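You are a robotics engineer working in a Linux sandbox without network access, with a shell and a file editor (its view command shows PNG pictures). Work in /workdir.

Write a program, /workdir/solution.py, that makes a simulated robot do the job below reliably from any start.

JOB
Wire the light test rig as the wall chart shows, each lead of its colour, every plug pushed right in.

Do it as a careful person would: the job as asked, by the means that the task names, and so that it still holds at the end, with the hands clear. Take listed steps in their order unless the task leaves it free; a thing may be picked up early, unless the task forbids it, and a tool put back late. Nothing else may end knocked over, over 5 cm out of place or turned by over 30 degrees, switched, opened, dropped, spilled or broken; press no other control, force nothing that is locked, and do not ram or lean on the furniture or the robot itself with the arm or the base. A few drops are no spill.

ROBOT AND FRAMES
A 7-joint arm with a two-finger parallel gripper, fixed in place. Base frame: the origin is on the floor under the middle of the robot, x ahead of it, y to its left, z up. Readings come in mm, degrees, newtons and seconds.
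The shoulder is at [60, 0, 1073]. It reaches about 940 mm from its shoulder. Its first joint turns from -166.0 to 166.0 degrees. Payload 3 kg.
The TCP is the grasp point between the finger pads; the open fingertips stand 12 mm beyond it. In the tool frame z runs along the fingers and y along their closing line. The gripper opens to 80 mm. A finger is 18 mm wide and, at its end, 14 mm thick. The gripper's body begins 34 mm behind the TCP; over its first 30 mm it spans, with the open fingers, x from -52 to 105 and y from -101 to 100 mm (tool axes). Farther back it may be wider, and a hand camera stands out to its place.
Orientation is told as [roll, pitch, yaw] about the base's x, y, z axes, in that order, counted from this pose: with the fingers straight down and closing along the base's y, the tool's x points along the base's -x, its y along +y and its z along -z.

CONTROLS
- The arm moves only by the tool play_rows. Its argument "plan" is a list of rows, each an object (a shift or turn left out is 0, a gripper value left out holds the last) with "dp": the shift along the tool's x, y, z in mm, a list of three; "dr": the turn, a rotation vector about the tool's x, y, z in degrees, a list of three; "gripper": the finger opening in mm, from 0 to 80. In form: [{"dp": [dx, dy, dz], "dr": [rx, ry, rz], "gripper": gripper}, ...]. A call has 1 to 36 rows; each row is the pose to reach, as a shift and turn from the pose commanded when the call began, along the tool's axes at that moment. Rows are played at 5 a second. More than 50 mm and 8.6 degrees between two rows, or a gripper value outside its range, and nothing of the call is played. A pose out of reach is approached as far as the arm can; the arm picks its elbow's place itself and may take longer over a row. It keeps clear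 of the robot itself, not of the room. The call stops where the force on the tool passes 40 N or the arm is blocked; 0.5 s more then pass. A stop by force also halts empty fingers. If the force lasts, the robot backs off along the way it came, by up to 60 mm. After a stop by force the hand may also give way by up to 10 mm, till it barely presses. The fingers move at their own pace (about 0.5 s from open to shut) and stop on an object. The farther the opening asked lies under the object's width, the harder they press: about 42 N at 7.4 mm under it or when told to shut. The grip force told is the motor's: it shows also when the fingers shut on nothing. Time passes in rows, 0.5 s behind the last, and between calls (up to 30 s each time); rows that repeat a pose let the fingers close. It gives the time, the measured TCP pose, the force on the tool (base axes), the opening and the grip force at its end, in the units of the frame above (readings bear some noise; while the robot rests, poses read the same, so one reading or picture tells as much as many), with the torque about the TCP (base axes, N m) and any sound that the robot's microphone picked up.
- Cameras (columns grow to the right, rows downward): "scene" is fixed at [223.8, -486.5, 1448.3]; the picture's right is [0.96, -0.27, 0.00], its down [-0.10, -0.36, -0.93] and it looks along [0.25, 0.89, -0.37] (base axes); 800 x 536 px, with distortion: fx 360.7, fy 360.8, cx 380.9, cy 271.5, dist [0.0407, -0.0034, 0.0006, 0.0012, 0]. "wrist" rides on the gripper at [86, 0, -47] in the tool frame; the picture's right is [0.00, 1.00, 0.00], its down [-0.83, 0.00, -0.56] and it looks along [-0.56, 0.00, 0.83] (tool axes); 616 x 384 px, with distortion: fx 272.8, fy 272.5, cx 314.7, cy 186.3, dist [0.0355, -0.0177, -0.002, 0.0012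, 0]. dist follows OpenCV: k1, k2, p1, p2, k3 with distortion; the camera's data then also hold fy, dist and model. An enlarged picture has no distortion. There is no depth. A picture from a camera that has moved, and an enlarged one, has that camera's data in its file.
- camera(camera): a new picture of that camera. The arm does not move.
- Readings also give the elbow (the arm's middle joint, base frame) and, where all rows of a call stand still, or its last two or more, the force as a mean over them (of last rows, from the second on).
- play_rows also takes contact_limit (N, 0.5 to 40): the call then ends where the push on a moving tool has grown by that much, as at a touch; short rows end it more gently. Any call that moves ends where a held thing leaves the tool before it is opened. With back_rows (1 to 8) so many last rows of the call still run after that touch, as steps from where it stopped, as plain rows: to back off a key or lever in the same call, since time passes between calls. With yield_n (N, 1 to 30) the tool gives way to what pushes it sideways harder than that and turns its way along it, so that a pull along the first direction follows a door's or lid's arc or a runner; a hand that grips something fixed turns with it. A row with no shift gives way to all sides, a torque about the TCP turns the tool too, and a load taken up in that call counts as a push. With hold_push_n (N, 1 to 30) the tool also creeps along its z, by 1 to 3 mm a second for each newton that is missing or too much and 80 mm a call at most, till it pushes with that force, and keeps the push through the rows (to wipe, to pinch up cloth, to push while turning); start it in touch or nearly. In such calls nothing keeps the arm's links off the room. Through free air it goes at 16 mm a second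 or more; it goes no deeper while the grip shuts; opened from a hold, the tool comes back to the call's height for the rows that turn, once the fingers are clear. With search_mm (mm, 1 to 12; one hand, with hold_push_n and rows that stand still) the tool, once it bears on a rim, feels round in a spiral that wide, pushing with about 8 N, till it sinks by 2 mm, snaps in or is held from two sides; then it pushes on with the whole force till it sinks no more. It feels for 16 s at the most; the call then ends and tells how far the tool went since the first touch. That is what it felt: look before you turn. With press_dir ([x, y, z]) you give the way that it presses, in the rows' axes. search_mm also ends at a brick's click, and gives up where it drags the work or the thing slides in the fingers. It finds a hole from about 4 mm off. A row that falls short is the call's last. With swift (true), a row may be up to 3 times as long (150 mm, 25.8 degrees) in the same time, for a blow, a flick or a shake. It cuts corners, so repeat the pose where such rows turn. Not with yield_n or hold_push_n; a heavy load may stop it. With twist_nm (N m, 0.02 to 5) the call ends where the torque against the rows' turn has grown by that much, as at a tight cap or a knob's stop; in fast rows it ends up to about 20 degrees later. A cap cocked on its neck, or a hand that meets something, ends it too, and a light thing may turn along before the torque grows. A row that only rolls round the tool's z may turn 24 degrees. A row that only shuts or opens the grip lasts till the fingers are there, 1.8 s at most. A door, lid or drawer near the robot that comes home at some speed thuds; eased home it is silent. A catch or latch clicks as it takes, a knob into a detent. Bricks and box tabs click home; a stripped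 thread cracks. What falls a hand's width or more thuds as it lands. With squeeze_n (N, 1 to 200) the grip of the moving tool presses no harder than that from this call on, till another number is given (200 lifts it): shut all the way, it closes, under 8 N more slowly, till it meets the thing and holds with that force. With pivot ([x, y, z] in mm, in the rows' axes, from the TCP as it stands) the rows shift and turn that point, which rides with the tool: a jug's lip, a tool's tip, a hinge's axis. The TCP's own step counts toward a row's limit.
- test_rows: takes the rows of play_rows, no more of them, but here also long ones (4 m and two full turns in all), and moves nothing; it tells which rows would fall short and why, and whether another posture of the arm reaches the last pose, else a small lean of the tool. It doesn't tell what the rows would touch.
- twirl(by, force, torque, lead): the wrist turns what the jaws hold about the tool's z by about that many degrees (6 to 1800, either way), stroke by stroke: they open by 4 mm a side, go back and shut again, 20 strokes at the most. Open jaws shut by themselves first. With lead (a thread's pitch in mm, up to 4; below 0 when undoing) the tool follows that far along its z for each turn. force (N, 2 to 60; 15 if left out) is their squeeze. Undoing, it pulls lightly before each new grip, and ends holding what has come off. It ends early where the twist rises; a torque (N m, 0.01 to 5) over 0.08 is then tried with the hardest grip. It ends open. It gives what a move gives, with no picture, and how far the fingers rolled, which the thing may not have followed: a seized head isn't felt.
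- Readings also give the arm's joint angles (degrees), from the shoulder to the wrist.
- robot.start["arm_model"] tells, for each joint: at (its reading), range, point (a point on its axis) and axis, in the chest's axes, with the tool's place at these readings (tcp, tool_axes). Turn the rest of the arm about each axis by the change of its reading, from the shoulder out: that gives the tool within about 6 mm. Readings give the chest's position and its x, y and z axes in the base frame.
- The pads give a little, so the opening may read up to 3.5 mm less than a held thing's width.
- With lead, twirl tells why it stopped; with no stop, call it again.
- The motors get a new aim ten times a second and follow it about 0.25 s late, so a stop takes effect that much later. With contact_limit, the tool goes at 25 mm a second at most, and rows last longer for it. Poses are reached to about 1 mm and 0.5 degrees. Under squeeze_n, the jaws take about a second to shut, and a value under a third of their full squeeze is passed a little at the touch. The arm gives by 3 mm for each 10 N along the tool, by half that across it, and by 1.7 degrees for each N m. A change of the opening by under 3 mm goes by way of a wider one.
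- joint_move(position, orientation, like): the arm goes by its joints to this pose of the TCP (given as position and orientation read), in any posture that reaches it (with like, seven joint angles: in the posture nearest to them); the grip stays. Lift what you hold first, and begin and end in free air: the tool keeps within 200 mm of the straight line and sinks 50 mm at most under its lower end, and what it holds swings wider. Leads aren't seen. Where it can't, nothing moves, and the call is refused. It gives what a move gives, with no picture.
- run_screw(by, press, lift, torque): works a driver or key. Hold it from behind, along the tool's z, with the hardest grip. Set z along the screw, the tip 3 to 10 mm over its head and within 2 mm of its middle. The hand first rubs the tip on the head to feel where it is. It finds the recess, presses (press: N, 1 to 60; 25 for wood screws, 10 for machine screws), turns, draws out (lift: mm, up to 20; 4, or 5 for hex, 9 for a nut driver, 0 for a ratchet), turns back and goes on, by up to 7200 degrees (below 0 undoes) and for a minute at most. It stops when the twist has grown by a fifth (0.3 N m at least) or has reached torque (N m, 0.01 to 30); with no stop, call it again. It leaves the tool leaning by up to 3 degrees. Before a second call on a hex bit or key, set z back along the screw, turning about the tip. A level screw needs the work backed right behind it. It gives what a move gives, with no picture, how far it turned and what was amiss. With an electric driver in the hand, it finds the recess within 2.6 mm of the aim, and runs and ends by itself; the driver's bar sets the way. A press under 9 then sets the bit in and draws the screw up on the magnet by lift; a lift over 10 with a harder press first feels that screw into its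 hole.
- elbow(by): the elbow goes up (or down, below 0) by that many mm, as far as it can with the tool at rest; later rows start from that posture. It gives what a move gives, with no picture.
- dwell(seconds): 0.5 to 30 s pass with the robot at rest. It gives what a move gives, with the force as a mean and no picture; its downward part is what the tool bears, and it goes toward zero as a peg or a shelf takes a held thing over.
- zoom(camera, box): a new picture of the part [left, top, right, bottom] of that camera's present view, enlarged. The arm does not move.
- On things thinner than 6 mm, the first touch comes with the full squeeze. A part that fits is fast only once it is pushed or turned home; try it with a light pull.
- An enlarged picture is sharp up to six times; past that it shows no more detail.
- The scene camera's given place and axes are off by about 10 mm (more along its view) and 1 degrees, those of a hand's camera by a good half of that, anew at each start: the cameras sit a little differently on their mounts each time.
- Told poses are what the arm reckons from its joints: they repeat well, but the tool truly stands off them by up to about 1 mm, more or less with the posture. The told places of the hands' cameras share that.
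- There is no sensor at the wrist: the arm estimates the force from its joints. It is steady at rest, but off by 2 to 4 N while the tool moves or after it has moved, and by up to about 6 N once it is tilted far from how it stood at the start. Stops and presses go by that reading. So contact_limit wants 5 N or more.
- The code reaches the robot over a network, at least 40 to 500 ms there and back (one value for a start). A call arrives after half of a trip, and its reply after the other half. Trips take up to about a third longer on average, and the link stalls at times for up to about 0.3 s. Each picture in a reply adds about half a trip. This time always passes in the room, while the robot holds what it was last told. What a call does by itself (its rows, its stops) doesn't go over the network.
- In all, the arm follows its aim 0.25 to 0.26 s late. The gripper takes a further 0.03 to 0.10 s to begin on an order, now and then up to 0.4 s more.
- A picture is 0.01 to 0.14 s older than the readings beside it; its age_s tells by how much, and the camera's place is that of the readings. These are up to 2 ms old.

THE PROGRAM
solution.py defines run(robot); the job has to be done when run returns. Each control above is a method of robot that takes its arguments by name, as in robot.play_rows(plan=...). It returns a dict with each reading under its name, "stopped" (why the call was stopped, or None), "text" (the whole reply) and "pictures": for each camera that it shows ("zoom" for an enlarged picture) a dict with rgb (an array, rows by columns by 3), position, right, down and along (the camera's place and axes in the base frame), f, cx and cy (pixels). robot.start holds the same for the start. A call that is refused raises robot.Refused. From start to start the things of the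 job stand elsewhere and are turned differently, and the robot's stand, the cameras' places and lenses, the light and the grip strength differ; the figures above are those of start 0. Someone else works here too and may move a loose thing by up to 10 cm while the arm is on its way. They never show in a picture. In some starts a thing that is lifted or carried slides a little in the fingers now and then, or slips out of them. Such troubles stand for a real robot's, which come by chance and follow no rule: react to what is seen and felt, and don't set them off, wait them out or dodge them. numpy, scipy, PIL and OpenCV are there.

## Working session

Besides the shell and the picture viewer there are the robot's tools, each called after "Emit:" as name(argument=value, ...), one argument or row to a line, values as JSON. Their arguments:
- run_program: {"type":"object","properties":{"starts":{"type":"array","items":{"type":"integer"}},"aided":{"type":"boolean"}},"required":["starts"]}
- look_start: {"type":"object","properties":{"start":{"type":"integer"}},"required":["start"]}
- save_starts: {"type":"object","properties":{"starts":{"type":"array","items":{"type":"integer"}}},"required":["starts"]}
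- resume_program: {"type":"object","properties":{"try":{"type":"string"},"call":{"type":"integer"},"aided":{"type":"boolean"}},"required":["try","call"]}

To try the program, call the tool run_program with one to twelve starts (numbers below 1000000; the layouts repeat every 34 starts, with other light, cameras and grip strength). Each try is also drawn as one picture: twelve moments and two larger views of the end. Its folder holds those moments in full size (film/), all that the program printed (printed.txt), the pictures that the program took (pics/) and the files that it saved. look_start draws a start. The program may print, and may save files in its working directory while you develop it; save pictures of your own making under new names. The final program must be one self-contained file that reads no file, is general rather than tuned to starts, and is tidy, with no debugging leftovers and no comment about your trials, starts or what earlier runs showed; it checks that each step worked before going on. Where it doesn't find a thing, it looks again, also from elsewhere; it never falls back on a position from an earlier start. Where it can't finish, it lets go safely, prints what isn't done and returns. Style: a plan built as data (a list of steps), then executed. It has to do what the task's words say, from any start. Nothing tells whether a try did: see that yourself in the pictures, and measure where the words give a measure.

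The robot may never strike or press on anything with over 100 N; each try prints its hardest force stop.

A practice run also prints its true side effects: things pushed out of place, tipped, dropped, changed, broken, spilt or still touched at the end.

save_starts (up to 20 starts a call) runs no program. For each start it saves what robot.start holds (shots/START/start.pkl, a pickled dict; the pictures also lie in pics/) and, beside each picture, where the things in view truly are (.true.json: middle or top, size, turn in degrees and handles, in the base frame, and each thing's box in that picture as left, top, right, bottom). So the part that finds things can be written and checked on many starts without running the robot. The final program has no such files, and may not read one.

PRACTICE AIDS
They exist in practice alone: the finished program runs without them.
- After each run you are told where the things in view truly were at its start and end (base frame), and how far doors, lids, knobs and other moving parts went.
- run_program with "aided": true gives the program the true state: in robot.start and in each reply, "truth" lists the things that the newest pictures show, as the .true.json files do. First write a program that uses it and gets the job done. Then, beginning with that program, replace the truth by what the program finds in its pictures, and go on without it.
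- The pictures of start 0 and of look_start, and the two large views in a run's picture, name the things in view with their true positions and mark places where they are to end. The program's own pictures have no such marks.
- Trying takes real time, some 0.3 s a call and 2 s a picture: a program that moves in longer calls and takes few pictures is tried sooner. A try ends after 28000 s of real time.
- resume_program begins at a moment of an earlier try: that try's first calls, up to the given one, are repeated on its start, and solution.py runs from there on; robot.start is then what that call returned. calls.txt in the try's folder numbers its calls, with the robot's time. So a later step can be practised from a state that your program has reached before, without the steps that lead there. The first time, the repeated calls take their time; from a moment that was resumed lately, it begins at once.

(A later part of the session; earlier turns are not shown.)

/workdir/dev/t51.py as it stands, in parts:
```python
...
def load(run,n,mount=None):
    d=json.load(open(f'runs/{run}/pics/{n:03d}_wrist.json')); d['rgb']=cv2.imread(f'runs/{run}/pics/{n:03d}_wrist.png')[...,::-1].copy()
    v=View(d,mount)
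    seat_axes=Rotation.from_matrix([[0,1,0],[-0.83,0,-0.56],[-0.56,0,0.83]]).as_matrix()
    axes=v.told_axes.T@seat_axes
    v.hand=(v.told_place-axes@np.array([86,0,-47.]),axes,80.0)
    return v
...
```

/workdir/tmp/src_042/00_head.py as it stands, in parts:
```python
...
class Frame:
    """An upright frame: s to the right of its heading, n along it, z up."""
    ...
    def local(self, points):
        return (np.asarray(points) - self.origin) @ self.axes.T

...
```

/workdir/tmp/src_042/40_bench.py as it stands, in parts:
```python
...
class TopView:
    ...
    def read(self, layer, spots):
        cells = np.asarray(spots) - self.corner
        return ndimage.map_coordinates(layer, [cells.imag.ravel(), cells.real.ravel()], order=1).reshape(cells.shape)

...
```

Emit:
run_program(
  starts=[409,410,412,414,415,416,417,418,420,421,422,423],
)

```text
start 409: the program ran to its end; ended at 764 s after 400 calls; force stops 0; side effects: none; picture: runs/042_start409/film.png
truly, at the start (base frame, mm): black test lead middle [633.0, 404.0, 743.0]; black barrel plug middle [536.0, 426.0, 747.0], turned 92.0 degrees; black barrel plug middle [538.0, 374.0, 747.0], turned 92.0 degrees; black test lead middle [719.0, 250.0, 743.0]; black barrel plug middle [648.0, 320.0, 747.0], turned 62.0 degrees; black barrel plug middle [624.0, 274.0, 747.0], turned 60.0 degrees; green test lead middle [721.0, -43.0, 743.0]; green barrel plug middle [620.0, -35.0, 747.0], turned 85.0 degrees; green barrel plug middle [616.0, -87.0, 747.0], turned 85.0 degrees; blue test lead middle [689.0, -205.0, 743.0]; blue barrel plug middle [584.0, -145.0, 747.0], turned 72.0 degrees; blue barrel plug middle [569.0, -194.0, 747.0], turned 72.0 degrees; red test lead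 middle [724.0, 117.0, 743.0]; red barrel plug middle [619.0, 134.0, 747.0], turned 121.0 degrees; red barrel plug middle [645.0, 89.0, 747.0], turned 121.0 degrees
truly, at the end (base frame, mm): black test lead middle [673.0, 376.0, 762.0]; black barrel plug middle [766.0, 336.0, 782.0], turned -90.0 degrees; black barrel plug middle [766.0, 420.0, 782.0], turned -90.0 degrees; black test lead middle [673.0, 245.0, 762.0]; black barrel plug middle [766.0, 212.0, 782.0], turned -90.0 degrees; black barrel plug middle [766.0, 284.0, 782.0], turned -90.0 degrees; green test lead middle [717.0, 25.0, 757.0]; green barrel plug middle [766.0, -108.0, 782.0], turned -90.0 degrees; green barrel plug middle [766.0, 167.0, 782.0], turned -90.0 degrees; blue test lead middle [684.0, -40.0, 758.0]; blue barrel plug middle [766.0, -203.0, 782.0], turned -90.0 degrees; blue barrel plug middle [766.0, 124.0, 782.0], turned -90.0 degrees; red test lead middle [719.0, 78.0, 757.0]; red barrel plug middle [766.0, 79.0, 782.0], turned -90.0 degrees; red barrel plug middle [766.0, -12.0, 782.0], turned -90.0 degrees
truly, parts that move: door lever turns from 0 (shut) to 40 (open) degrees: -0 at the start, -0 to -0 on the way, -0 at the end
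The rig is wired as the chart shows.

start 410: the program ran to its end; ended at 1002 s after 441 calls; force stops 0; side effects: none; picture: runs/042_start410/film.png
truly, at the start (base frame, mm): black test lead middle [190.0, 591.0, 743.0]; black barrel plug middle [90.0, 589.0, 747.0], turned 106.0 degrees; black barrel plug middle [105.0, 539.0, 747.0], turned 106.0 degrees; black test lead middle [299.0, 453.0, 743.0]; black barrel plug middle [200.0, 447.0, 747.0], turned 108.0 degrees; black barrel plug middle [216.0, 398.0, 747.0], turned 108.0 degrees; green test lead middle [512.0, 390.0, 743.0]; green barrel plug middle [438.0, 352.0, 747.0], turned 125.0 degrees; green barrel plug middle [468.0, 309.0, 747.0], turned 125.0 degrees; blue test lead middle [536.0, 228.0, 743.0]; blue barrel plug middle [485.0, 119.0, 747.0], turned 168.0 degrees; blue barrel plug middle [536.0, 108.0, 747.0], turned 168.0 degrees; red test lead middle [373.0, 489.0, 743.0]; red barrel plug middle [306.0, 391.0, 747.0], turned 159.0 degrees; red barrel plug middle [354.0, 372.0, 747.0], turned 159.0 degrees
truly, at the end (base frame, mm): black test lead middle [175.0, 635.0, 763.0]; black barrel plug middle [269.0, 673.0, 783.0], turned -45.0 degrees; black barrel plug middle [209.0, 732.0, 782.0], turned -45.0 degrees; black test lead middle [272.0, 540.0, 761.0]; black barrel plug middle [357.0, 585.0, 782.0], turned -45.0 degrees; black barrel plug middle [306.0, 636.0, 782.0], turned -45.0 degrees; green test lead middle [444.0, 420.0, 759.0]; green barrel plug middle [582.0, 359.0, 782.0], turned -45.0 degrees; green barrel plug middle [388.0, 554.0, 782.0], turned -45.0 degrees; blue test lead middle [486.0, 351.0, 760.0]; blue barrel plug middle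 [419.0, 523.0, 782.0], turned -45.0 degrees; blue barrel plug middle [649.0, 292.0, 782.0], turned -45.0 degrees; red test lead middle [428.0, 391.0, 756.0]; red barrel plug middle [450.0, 492.0, 782.0], turned -45.0 degrees; red barrel plug middle [515.0, 427.0, 782.0], turned -45.0 degrees
The rig is wired as the chart shows.

start 412: the program ran to its end; ended at 813 s after 404 calls; force stops 0; side effects: none; picture: runs/042_start412/film.png
truly, at the start (base frame, mm): black test lead middle [226.0, 580.0, 743.0]; black barrel plug middle [134.0, 543.0, 747.0], turned 127.0 degrees; black barrel plug middle [165.0, 501.0, 747.0], turned 127.0 degrees; black test lead middle [342.0, 533.0, 743.0]; black barrel plug middle [255.0, 486.0, 747.0], turned 134.0 degrees; black barrel plug middle [291.0, 448.0, 747.0], turned 134.0 degrees; green test lead middle [555.0, 392.0, 743.0]; green barrel plug middle [442.0, 357.0, 747.0], turned 141.0 degrees; green barrel plug middle [482.0, 325.0, 747.0], turned 141.0 degrees; blue test lead middle [674.0, 245.0, 743.0]; blue barrel plug middle [558.0, 212.0, 747.0], turned 118.0 degrees; blue barrel plug middle [582.0, 166.0, 747.0], turned 118.0 degrees; red test lead middle [416.0, 416.0, 743.0]; red barrel plug middle [333.0, 328.0, 747.0], turned 149.0 degrees; red barrel plug middle [377.0, 302.0, 747.0], turned 149.0 degrees
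truly, at the end (base frame, mm): black test lead middle [246.0, 636.0, 762.0]; black barrel plug middle [340.0, 673.0, 782.0], turned -45.0 degrees; black barrel plug middle [280.0, 732.0, 782.0], turned -46.0 degrees; black test lead middle [338.0, 543.0, 762.0]; black barrel plug middle [427.0, 585.0, 782.0], turned -45.0 degrees; black barrel plug middle [376.0, 636.0, 782.0], turned -45.0 degrees; green test lead middle [487.0, 399.0, 757.0]; green barrel plug middle [653.0, 359.0, 782.0], turned -45.0 degrees; green barrel plug middle [458.0, 554.0, 782.0], turned -45.0 degrees; blue test lead middle [545.0, 351.0, 764.0]; blue barrel plug middle [720.0, 292.0, 782.0], turned -45.0 degrees; blue barrel plug middle [489.0, 523.0, 782.0], turned -45.0 degrees; red test lead middle [477.0, 415.0, 761.0]; red barrel plug middle [586.0, 427.0, 782.0], turned -45.0 degrees; red barrel plug middle [521.0, 491.0, 782.0], turned -45.0 degrees
truly, parts that move: door lever turns from 0 (shut) to 40 (open) degrees: -0 at the start, -0 to -0 on the way, -0 at the end
The rig is wired as the chart shows.

start 414: the program ran to its end; ended at 802 s after 383 calls; force stops 0; side effects: none; picture: runs/042_start414/film.png
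truly, at the start (base frame, mm): black test lead middle [705.0, 401.0, 743.0]; black barrel plug middle [610.0, 371.0, 747.0], turned 123.0 degrees; black barrel plug middle [638.0, 327.0, 747.0], turned 123.0 degrees; black test lead middle [721.0, 246.0, 743.0]; black barrel plug middle [629.0, 275.0, 747.0], turned 87.0 degrees; black barrel plug middle [626.0, 223.0, 747.0], turned 87.0 degrees; green test lead middle [705.0, -50.0, 743.0]; green barrel plug middle [595.0, -43.0, 747.0], turned 84.0 degrees; green barrel plug middle [590.0, -95.0, 747.0], turned 84.0 degrees; blue test lead middle [739.0, -175.0, 743.0]; blue barrel plug middle [670.0, -140.0, 747.0], turned 65.0 degrees; blue barrel plug middle [648.0, -187.0, 747.0], turned 65.0 degrees; red test lead middle [641.0, 69.0, 743.0]; red barrel plug middle [552.0, 151.0, 747.0], turned 59.0 degrees; red barrel plug middle [526.0, 107.0, 747.0], turned 59.0 degrees
truly, at the end (base frame, mm): black test lead middle [675.0, 369.0, 760.0]; black barrel plug middle [766.0, 336.0, 782.0], turned -90.0 degrees; black barrel plug middle [766.0, 420.0, 782.0], turned -90.0 degrees; black test lead middle [675.0, 243.0, 761.0]; black barrel plug middle [766.0, 212.0, 782.0], turned -90.0 degrees; black barrel plug middle [766.0, 284.0, 782.0], turned -90.0 degrees; green test lead middle [676.0, 10.0, 760.0]; green barrel plug middle [766.0, -107.0, 782.0], turned -90.0 degrees; green barrel plug middle [766.0, 168.0, 782.0], turned 90.0 degrees; blue test lead middle [684.0, -38.0, 773.0]; blue barrel plug middle [766.0, -202.0, 782.0], turned -90.0 degrees; blue barrel plug middle [766.0, 124.0, 782.0], turned -90.0 degrees; red test lead middle [692.0, 40.0, 770.0]; red barrel plug middle [766.0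, -12.0, 782.0], turned -90.0 degrees; red barrel plug middle [766.0, 80.0, 782.0], turned -90.0 degrees
truly, parts that move: door lever turns from 0 (shut) to 40 (open) degrees: -0 at the start, -0 to -0 on the way, -0 at the end
The rig is wired as the chart shows.

start 415: the program ran to its end; ended at 936 s after 409 calls; force stops 0; side effects: none; picture: runs/042_start415/film.png
truly, at the start (base frame, mm): black test lead middle [223.0, 745.0, 744.0]; black barrel plug middle [137.0, 696.0, 747.0], turned 135.0 degrees; black barrel plug middle [173.0, 659.0, 747.0], turned 135.0 degrees; black test lead middle [188.0, 673.0, 743.0]; black barrel plug middle [147.0, 582.0, 747.0], turned 171.0 degrees; black barrel plug middle [199.0, 574.0, 747.0], turned 171.0 degrees; green test lead middle [548.0, 345.0, 743.0]; green barrel plug middle [427.0, 350.0, 747.0], turned 100.0 degrees; green barrel plug middle [436.0, 299.0, 747.0], turned 100.0 degrees; blue test lead middle [682.0, 340.0, 744.0]; blue barrel plug middle [619.0, 252.0, 747.0], turned 169.0 degrees; blue barrel plug middle [669.0, 242.0, 747.0], turned 169.0 degrees; red test lead middle [327.0, 552.0, 743.0]; red barrel plug middle [240.0, 468.0, 747.0], turned 146.0 degrees; red barrel plug middle [283.0, 439.0, 747.0], turned 146.0 degrees
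truly, at the end (base frame, mm): black test lead middle [245.0, 706.0, 763.0]; black barrel plug middle [340.0, 743.0, 782.0], turned -45.0 degrees; black barrel plug middle [280.0, 803.0, 782.0], turned -46.0 degrees; black test lead middle [342.0, 630.0, 776.0]; black barrel plug middle [376.0, 707.0, 782.0], turned -45.0 degrees; black barrel plug middle [427.0, 655.0, 783.0], turned 133.0 degrees; green test lead middle [528.0, 477.0, 757.0]; green barrel plug middle [653.0, 430.0, 782.0], turned -45.0 degrees; green barrel plug middle [458.0, 624.0, 782.0], turned -45.0 degrees; blue test lead middle [562.0, 432.0, 759.0]; blue barrel plug middle [489.0, 593.0, 782.0], turned -45.0 degrees; blue barrel plug middle [720.0, 363.0, 782.0], turned -45.0 degrees; red test lead middle [506.0, 501.0, 759.0]; red barrel plug middle [586.0, 497.0, 782.0], turned -45.0 degrees; red barrel plug middle [521.0, 562.0, 782.0], turned 135.0 degrees
truly, parts that move: door lever turns from 0 (shut) to 40 (open) degrees: -0 at the start, -0 to -0 on the way, -0 at the end
The rig is wired as the chart shows.

start 416: the program ran to its end; ended at 793 s after 368 calls; force stops 0; side effects: none; picture: runs/042_start416/film.png
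truly, at the start (base frame, mm): black test lead middle [158.0, 624.0, 743.0]; black barrel plug middle [61.0, 601.0, 747.0], turned 119.0 degrees; black barrel plug middle [86.0, 556.0, 747.0], turned 119.0 degrees; black test lead middle [325.0, 636.0, 743.0]; black barrel plug middle [234.0, 598.0, 747.0], turned 146.0 degrees; black barrel plug middle [277.0, 569.0, 747.0], turned 146.0 degrees; green test lead middle [516.0, 424.0, 743.0]; green barrel plug middle [420.0, 361.0, 747.0], turned 170.0 degrees; green barrel plug middle [471.0, 352.0, 747.0], turned 170.0 degrees; blue test lead middle [550.0, 282.0, 743.0]; blue barrel plug middle [438.0, 237.0, 747.0], turned 125.0 degrees; blue barrel plug middle [467.0, 194.0, 747.0], turned 125.0 degrees; red test lead middle [418.0, 512.0, 743.0]; red barrel plug middle [309.0, 460.0, 747.0], turned 141.0 degrees; red barrel plug middle [349.0, 428.0, 747.0], turned 141.0 degrees
truly, at the end (base frame, mm): black test lead middle [210.0, 671.0, 762.0]; black barrel plug middle [304.0, 708.0, 782.0], turned -45.0 degrees; black barrel plug middle [245.0, 767.0, 782.0], turned -45.0 degrees; black test lead middle [295.0, 596.0, 761.0]; black barrel plug middle [392.0, 620.0, 782.0], turned -45.0 degrees; black barrel plug middle [341.0, 671.0, 782.0], turned -45.0 degrees; green test lead middle [490.0, 467.0, 756.0]; green barrel plug middle [423.0, 589.0, 782.0], turned -45.0 degrees; green barrel plug middle [617.0, 394.0, 783.0], turned -44.0 degrees; blue test lead middle [511.0, 385.0, 762.0]; blue barrel plug middle [685.0, 328.0, 782.0], turned -45.0 degrees; blue barrel plug middle [454.0, 558.0, 783.0], turned -45.0 degrees; red test lead middle [433.0, 474.0, 765.0]; red barrel plug middle [550.0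, 462.0, 782.0], turned -45.0 degrees; red barrel plug middle [485.0, 527.0, 783.0], turned -45.0 degrees
The rig is wired as the chart shows.

start 417: the program ran to its end; ended at 867 s after 370 calls; force stops 0; side effects: none; picture: runs/042_start417/film.png
truly, at the start (base frame, mm): black test lead middle [196.0, 545.0, 744.0]; black barrel plug middle [97.0, 548.0, 747.0], turned 101.0 degrees; black barrel plug middle [108.0, 499.0, 747.0], turned 106.0 degrees; black test lead middle [266.0, 510.0, 744.0]; black barrel plug middle [196.0, 446.0, 747.0], turned 150.0 degrees; black barrel plug middle [234.0, 412.0, 747.0], turned 151.0 degrees; green test lead middle [485.0, 384.0, 743.0]; green barrel plug middle [375.0, 340.0, 747.0], turned 136.0 degrees; green barrel plug middle [412.0, 304.0, 747.0], turned 136.0 degrees; blue test lead middle [498.0, 279.0, 743.0]; blue barrel plug middle [396.0, 207.0, 747.0], turned 161.0 degrees; blue barrel plug middle [444.0, 190.0, 747.0], turned 161.0 degrees; red test lead middle [366.0, 401.0, 743.0]; red barrel plug middle [292.0, 328.0, 747.0], turned 116.0 degrees; red barrel plug middle [315.0, 282.0, 747.0], turned 116.0 degrees; blue t-shirt middle [685.0, 25.0, 788.0], its own corners (two of the hem, then the upper outer ends) [[613.0, 86.0, 748.0], [706.0, 31.0, 746.0], [537.0, -10.0, 756.0], [679.0, 116.0, 745.0]], the middle of its top edge [741.0, -76.0, 748.0], 12% lying open
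truly, at the end (base frame, mm): black test lead middle [210.0, 626.0, 766.0]; black barrel plug middle [269.0, 673.0, 782.0], turned -45.0 degrees; black barrel plug middle [209.0, 732.0, 782.0], turned -45.0 degrees; black test lead middle [286.0, 576.0, 760.0]; black barrel plug middle [357.0, 585.0, 782.0], turned -45.0 degrees; black barrel plug middle [306.0, 636.0, 782.0], turned -45.0 degrees; green test lead middle [456.0, 415.0, 754.0]; green barrel plug middle [582.0, 359.0, 783.0], turned -45.0 degrees; green barrel plug middle [388.0, 554.0, 782.0], turned -45.0 degrees; blue test lead middle [473.0, 354.0, 758.0]; blue barrel plug middle [649.0, 292.0, 782.0], turned -45.0 degrees; blue barrel plug middle [419.0, 523.0, 782.0], turned -45.0 degrees; red test lead middle [433.0, 415.0, 758.0]; red barrel plug middle [515.0, 427.0, 782.0], turned -45.0 degrees; red barrel plug middle [450.0, 492.0, 782.0], turned -45.0 degrees; blue t-shirt middle [685.0, 25.0, 788.0], its own corners (two of the hem, then the upper outer ends) [[613.0, 86.0, 748.0], [706.0, 31.0, 746.0], [537.0, -10.0, 756.0], [679.0, 116.0, 745.0]], the middle of its top edge [741.0, -76.0, 748.0], 12% lying open
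truly, parts that move: door lever turns from 0 (shut) to 40 (open) degrees: -0 at the start, -0 to -0 on the way, -0 at the end
The rig is wired as the chart shows.

start 418: the program ran to its end; ended at 778 s after 384 calls; force stops 0; side effects: none; picture: runs/042_start418/film.png
truly, at the start (base frame, mm): black test lead middle [248.0, 731.0, 743.0]; black barrel plug middle [186.0, 671.0, 747.0], turned 156.0 degrees; black barrel plug middle [233.0, 649.0, 747.0], turned 156.0 degrees; black test lead middle [277.0, 538.0, 743.0]; black barrel plug middle [184.0, 501.0, 747.0], turned 127.0 degrees; black barrel plug middle [215.0, 459.0, 747.0], turned 127.0 degrees; green test lead middle [550.0, 411.0, 743.0]; green barrel plug middle [455.0, 357.0, 747.0], turned 156.0 degrees; green barrel plug middle [502.0, 336.0, 747.0], turned 156.0 degrees; blue test lead middle [650.0, 309.0, 743.0]; blue barrel plug middle [567.0, 284.0, 747.0], turned 129.0 degrees; blue barrel plug middle [599.0, 244.0, 747.0], turned 129.0 degrees; red test lead middle [420.0, 462.0, 743.0]; red barrel plug middle [299.0, 467.0, 747.0], turned 100.0 degrees; red barrel plug middle [308.0, 416.0, 747.0], turned 100.0 degrees
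truly, at the end (base frame, mm): black test lead middle [228.0, 672.0, 774.0]; black barrel plug middle [245.0, 767.0, 782.0], turned -45.0 degrees; black barrel plug middle [304.0, 708.0, 782.0], turned 135.0 degrees; black test lead middle [302.0, 579.0, 762.0]; black barrel plug middle [392.0, 620.0, 782.0], turned -46.0 degrees; black barrel plug middle [341.0, 671.0, 782.0], turned -45.0 degrees; green test lead middle [507.0, 460.0, 755.0]; green barrel plug middle [617.0, 395.0, 782.0], turned -45.0 degrees; green barrel plug middle [423.0, 589.0, 782.0], turned -45.0 degrees; blue test lead middle [523.0, 391.0, 755.0]; blue barrel plug middle [685.0, 328.0, 782.0], turned -45.0 degrees; blue barrel plug middle [454.0, 558.0, 782.0], turned -45.0 degrees; red test lead middle [447.0, 463.0, 763.0]; red barrel plug middle [550.0, 462.0, 782.0], turned -45.0 degrees; red barrel plug middle [485.0, 527.0, 782.0], turned -45.0 degrees
truly, parts that move: door lever turns from 0 (shut) to 40 (open) degrees: -0 at the start, -0 to -0 on the way, -0 at the end
The rig is wired as the chart shows.

start 420: the program ran to its end; ended at 1112 s after 512 calls; force stops 1, the hardest at 40 N; side effects: none; picture: runs/042_start420/film.png
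truly, at the start (base frame, mm): black test lead middle [237.0, 633.0, 743.0]; black barrel plug middle [143.0, 598.0, 747.0], turned 125.0 degrees; black barrel plug middle [173.0, 556.0, 747.0], turned 125.0 degrees; black test lead middle [311.0, 592.0, 744.0]; black barrel plug middle [237.0, 540.0, 747.0], turned 146.0 degrees; black barrel plug middle [280.0, 511.0, 747.0], turned 146.0 degrees; green test lead middle [502.0, 381.0, 743.0]; green barrel plug middle [428.0, 304.0, 747.0], turned 159.0 degrees; green barrel plug middle [476.0, 285.0, 747.0], turned 159.0 degrees; blue test lead middle [598.0, 269.0, 743.0]; blue barrel plug middle [519.0, 197.0, 747.0], turned 135.0 degrees; blue barrel plug middle [556.0, 161.0, 747.0], turned 135.0 degrees; red test lead middle [406.0, 486.0, 743.0]; red barrel plug middle [333.0, 443.0, 747.0], turned 120.0 degrees; red barrel plug middle [359.0, 398.0, 747.0], turned 120.0 degrees
truly, at the end (base frame, mm): black test lead middle [183.0, 631.0, 761.0]; black barrel plug middle [269.0, 673.0, 782.0], turned -45.0 degrees; black barrel plug middle [209.0, 732.0, 782.0], turned -45.0 degrees; black test lead middle [298.0, 545.0, 768.0]; black barrel plug middle [356.0, 585.0, 782.0], turned -46.0 degrees; black barrel plug middle [306.0, 636.0, 782.0], turned 135.0 degrees; green test lead middle [433.0, 437.0, 761.0]; green barrel plug middle [387.0, 554.0, 781.0], turned -55.0 degrees; green barrel plug middle [582.0, 359.0, 782.0], turned -45.0 degrees; blue test lead middle [490.0, 352.0, 760.0]; blue barrel plug middle [419.0, 523.0, 782.0], turned -45.0 degrees; blue barrel plug middle [649.0, 292.0, 782.0], turned -45.0 degrees; red test lead middle [461.0, 418.0, 755.0]; red barrel plug middle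 [515.0, 427.0, 782.0], turned -45.0 degrees; red barrel plug middle [450.0, 492.0, 782.0], turned -45.0 degrees
green lead from splitter A to green IN: the plug did not snap in; looking again
The rig is wired as the chart shows.

start 421: the program ran to its end; ended at 781 s after 366 calls; force stops 0; side effects: none; picture: runs/042_start421/film.png
truly, at the start (base frame, mm): black test lead middle [247.0, 620.0, 744.0]; black barrel plug middle [174.0, 549.0, 747.0], turned 151.0 degrees; black barrel plug middle [220.0, 527.0, 747.0], turned 146.0 degrees; black test lead middle [304.0, 569.0, 744.0]; black barrel plug middle [268.0, 478.0, 747.0], turned 171.0 degrees; black barrel plug middle [315.0, 470.0, 747.0], turned 172.0 degrees; green test lead middle [569.0, 330.0, 744.0]; green barrel plug middle [481.0, 245.0, 747.0], turned 143.0 degrees; green barrel plug middle [523.0, 224.0, 747.0], turned 142.0 degrees; blue test lead middle [747.0, 242.0, 743.0]; blue barrel plug middle [637.0, 224.0, 747.0], turned 96.0 degrees; blue barrel plug middle [643.0, 173.0, 747.0], turned 96.0 degrees; red test lead middle [529.0, 328.0, 743.0]; red barrel plug middle [408.0, 328.0, 747.0], turned 108.0 degrees; red barrel plug middle [421.0, 278.0, 747.0], turned 106.0 degrees
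truly, at the end (base frame, mm): black test lead middle [314.0, 661.0, 765.0]; black barrel plug middle [375.0, 708.0, 782.0], turned -45.0 degrees; black barrel plug middle [315.0, 767.0, 782.0], turned 134.0 degrees; black test lead middle [390.0, 622.0, 763.0]; black barrel plug middle [463.0, 620.0, 782.0], turned -45.0 degrees; black barrel plug middle [411.0, 671.0, 783.0], turned 134.0 degrees; green test lead middle [533.0, 415.0, 760.0]; green barrel plug middle [688.0, 395.0, 782.0], turned -45.0 degrees; green barrel plug middle [494.0, 589.0, 782.0], turned 135.0 degrees; blue test lead middle [592.0, 382.0, 767.0]; blue barrel plug middle [525.0, 558.0, 782.0], turned -45.0 degrees; blue barrel plug middle [755.0, 328.0, 782.0], turned -45.0 degrees; red test lead middle [523.0, 405.0, 755.0]; red barrel plug middle [621.0, 462.0, 782.0], turned -45.0 degrees; red barrel plug middle [556.0, 527.0, 782.0], turned -45.0 degrees
truly, parts that move: door lever turns from 0 (shut) to 40 (open) degrees: -0 at the start, -0 to -0 on the way, -0 at the end
The rig is wired as the chart shows.

start 422: the program ran to its end; ended at 781 s after 368 calls; force stops 0; side effects: none; picture: runs/042_start422/film.png
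truly, at the start (base frame, mm): black test lead middle [299.0, 589.0, 743.0]; black barrel plug middle [201.0, 572.0, 747.0], turned 115.0 degrees; black barrel plug middle [223.0, 525.0, 747.0], turned 115.0 degrees; black test lead middle [349.0, 505.0, 743.0]; black barrel plug middle [261.0, 460.0, 747.0], turned 133.0 degrees; black barrel plug middle [296.0, 421.0, 747.0], turned 133.0 degrees; green test lead middle [555.0, 341.0, 743.0]; green barrel plug middle [458.0, 270.0, 747.0], turned 138.0 degrees; green barrel plug middle [496.0, 236.0, 747.0], turned 138.0 degrees; blue test lead middle [674.0, 175.0, 743.0]; blue barrel plug middle [561.0, 133.0, 747.0], turned 123.0 degrees; blue barrel plug middle [589.0, 90.0, 747.0], turned 123.0 degrees; red test lead middle [467.0, 500.0, 743.0]; red barrel plug middle [363.0, 492.0, 747.0], turned 117.0 degrees; red barrel plug middle [386.0, 446.0, 747.0], turned 117.0 degrees
truly, at the end (base frame, mm): black test lead middle [247.0, 634.0, 762.0]; black barrel plug middle [340.0, 673.0, 782.0], turned -45.0 degrees; black barrel plug middle [280.0, 732.0, 782.0], turned -45.0 degrees; black test lead middle [382.0, 535.0, 767.0]; black barrel plug middle [427.0, 585.0, 782.0], turned -45.0 degrees; black barrel plug middle [376.0, 636.0, 782.0], turned 135.0 degrees; green test lead middle [499.0, 380.0, 759.0]; green barrel plug middle [653.0, 359.0, 782.0], turned -45.0 degrees; green barrel plug middle [458.0, 554.0, 782.0], turned 135.0 degrees; blue test lead middle [548.0, 351.0, 763.0]; blue barrel plug middle [490.0, 523.0, 782.0], turned -45.0 degrees; blue barrel plug middle [720.0, 292.0, 782.0], turned -45.0 degrees; red test lead middle [483.0, 445.0, 760.0]; red barrel plug middle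 [586.0, 427.0, 782.0], turned -45.0 degrees; red barrel plug middle [520.0, 491.0, 783.0], turned -45.0 degrees
truly, parts that move: door lever turns from 0 (shut) to 40 (open) degrees: -0 at the start, -0 to -0 on the way, -0 at the end
The rig is wired as the chart shows.

start 423: the program ran to its end; ended at 787 s after 368 calls; force stops 0; side effects: none; picture: runs/042_start423/film.png
truly, at the start (base frame, mm): black test lead middle [77.0, 709.0, 743.0]; black barrel plug middle [13.0, 633.0, 747.0], turned 155.0 degrees; black barrel plug middle [60.0, 611.0, 747.0], turned 155.0 degrees; black test lead middle [231.0, 582.0, 743.0]; black barrel plug middle [132.0, 568.0, 747.0], turned 113.0 degrees; black barrel plug middle [153.0, 521.0, 747.0], turned 113.0 degrees; green test lead middle [356.0, 456.0, 743.0]; green barrel plug middle [297.0, 351.0, 747.0], turned 163.0 degrees; green barrel plug middle [346.0, 336.0, 747.0], turned 163.0 degrees; blue test lead middle [505.0, 230.0, 743.0]; blue barrel plug middle [386.0, 228.0, 747.0], turned 100.0 degrees; blue barrel plug middle [395.0, 177.0, 747.0], turned 100.0 degrees; red test lead middle [279.0, 626.0, 774.0]; red barrel plug middle [236.0, 527.0, 747.0], turned 160.0 degrees; red barrel plug middle [284.0, 509.0, 747.0], turned 160.0 degrees
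truly, at the end (base frame, mm): black test lead middle [106.0, 705.0, 762.0]; black barrel plug middle [198.0, 743.0, 782.0], turned -46.0 degrees; black barrel plug middle [139.0, 803.0, 782.0], turned -46.0 degrees; black test lead middle [229.0, 601.0, 764.0]; black barrel plug middle [286.0, 656.0, 782.0], turned -45.0 degrees; black barrel plug middle [235.0, 707.0, 782.0], turned 130.0 degrees; green test lead middle [347.0, 458.0, 757.0]; green barrel plug middle [511.0, 430.0, 782.0], turned -45.0 degrees; green barrel plug middle [317.0, 625.0, 782.0], turned -45.0 degrees; blue test lead middle [410.0, 422.0, 762.0]; blue barrel plug middle [348.0, 593.0, 782.0], turned -45.0 degrees; blue barrel plug middle [579.0, 363.0, 782.0], turned -45.0 degrees; red test lead middle [336.0, 541.0, 761.0]; red barrel plug middle [444.0, 497.0, 782.0], turned -45.0 degrees; red barrel plug middle [379.0, 562.0, 782.0], turned -45.0 degrees
The rig is wired as the chart shows.
```

View /workdir/runs/042_start420/film.png

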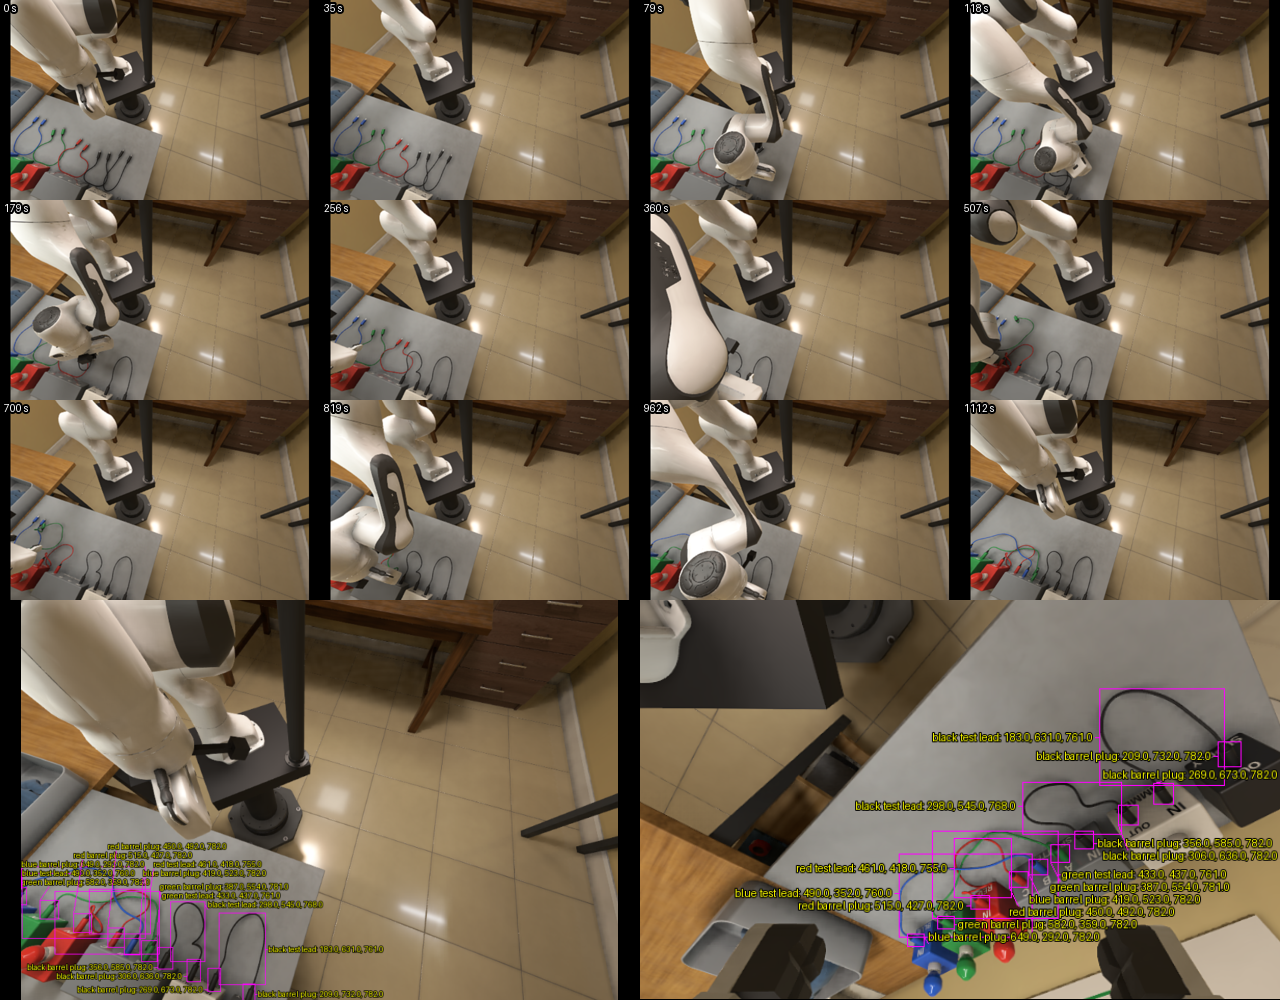

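```bash
cd /workdir; cat dev/t50.py; python3 - <<'P'
exec(open('/workdir/dev/lib.py').read())
rig=Frame(np.array([450+13.7*.707,492+13.7*.707,740.5]),45.0)
out=[]
for f in sorted(glob.glob('runs/042_start420/pics/*_wrist.json')):
    j=json.load(open(f)); p=rig.local(j['position'])
    out.append(f"{f[-14:-11]}:{p[0]:.0f},{p[1]:.0f},{p[2]:.0f}")
print(' '.join(out))
P
awk '{t=$2; if(t-p>9) print; p=t}' runs/042_start420/calls.txt
```

```text
exec(open('dev/lib.py').read())
run=sys.argv[1]; ims=[]
for n in sys.argv[3:]:
    im=cv2.imread(f'runs/{run}/pics/{int(n):03d}_wrist.png')[...,::-1].copy()
    cv2.putText(im,n,(4,20),0,.7,(255,255,0),2); ims.append(im)
save('a',grid(ims,int(sys.argv[2])))
000:-227,-370,387 003:176,-249,339 006:100,-171,215 009:-130,-177,215 011:-287,-178,215 014:-101,-150,224 016:169,-149,222 019:-62,-150,211 021:-40,-191,326 025:-262,-171,378 027:-21,-171,376 030:218,-172,376 036:220,-170,379 039:-21,-173,379 041:-260,-171,380 045:-290,-136,225 047:-158,-161,226 068:-261,-171,380 071:-21,-172,378 074:220,-173,380 077:-232,-158,224 079:-118,-230,225 097:-259,-171,380 100:-21,-172,380 102:219,-173,379 106:-191,-113,225 108:-64,-68,225 126:-260,-171,380 130:-21,-172,380 132:220,-172,380 135:-110,-129,225 137:18,-174,225 153:-260,-171,380 157:-20,-173,380 159:220,-171,380 162:-45,-129,224 164:90,-139,225 183:219,-171,381 185:-21,-171,381 187:-261,-170,379 190:8,-122,225 192:139,-148,225 210:219,-173,381 212:-22,-171,379 215:-260,-172,380 217:125,-176,226 231:219,-171,380 233:-21,-171,379 236:-261,-172,379 239:164,-123,225 241:29,-128,225 282:184,-172,379 284:-56,-172,379 286:-295,-171,380 288:74,-184,223 290:-61,-181,225 305:220,-172,380 307:-21,-171,380 309:-261,-171,380 311:237,-223,224 326:219,-170,380 328:-21,-173,378 331:-260,-171,380 333:232,-139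,226 346:218,-172,380 349:-20,-171,380 351:-261,-172,379 353:249,-167,225 368:218,-171,381 370:-21,-171,381 372:-260,-171,380 374:127,-170,226 386:220,-171,379 388:-21,-172,379 391:-262,-172,379 394:213,-122,223 396:80,-107,221 413:-260,-170,381 415:-20,-172,380 417:219,-173,381 420:251,-132,225 422:114,-124,224 439:-262,-171,379 441:-21,-173,379 443:220,-172,380 446:295,-178,224 448:381,-75,225 463:221,-171,380 465:-21,-171,379 467:-261,-170,379 562:219,-173,380 564:-20,-172,379 567:-261,-172,380
118 243.2 s play_rows
212 449.5 s play_rows
213 466.5 s play_rows
218 495.9 s play_rows
219 507.3 s play_rows
224 536.4 s play_rows
225 553.2 s play_rows
```

```bash
cd /workdir; python3 dev/t50.py 042_start420 2 233 239 284 288 564 562; sed -n 203,245p runs/042_start420/calls.txt | awk '{printf "%s:%s%s ", $1,$2,($4=="camera"?"c":"")}'
```

```text
203:410.1c 204:413.1 205:415.7 206:417.5 207:419.6 208:425.7 209:427.4 210:429.6 211:431.8 212:449.5 213:466.5 214:468.7 215:473.4 216:475.4 217:478.6 218:495.9 219:507.3 220:509.5 221:514.2 222:516.0 223:519.2 224:536.4 225:553.2 226:555.4 227:556.6 228:559.9 229:561.7 230:562.8 231:564.4 232:565.6 233:567.4 234:569.4 235:571.0 236:573.2 237:577.4 238:577.6c 239:580.1 240:580.2c 241:582.5 242:582.6c 243:586.4 244:586.5c 245:588.5 
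```

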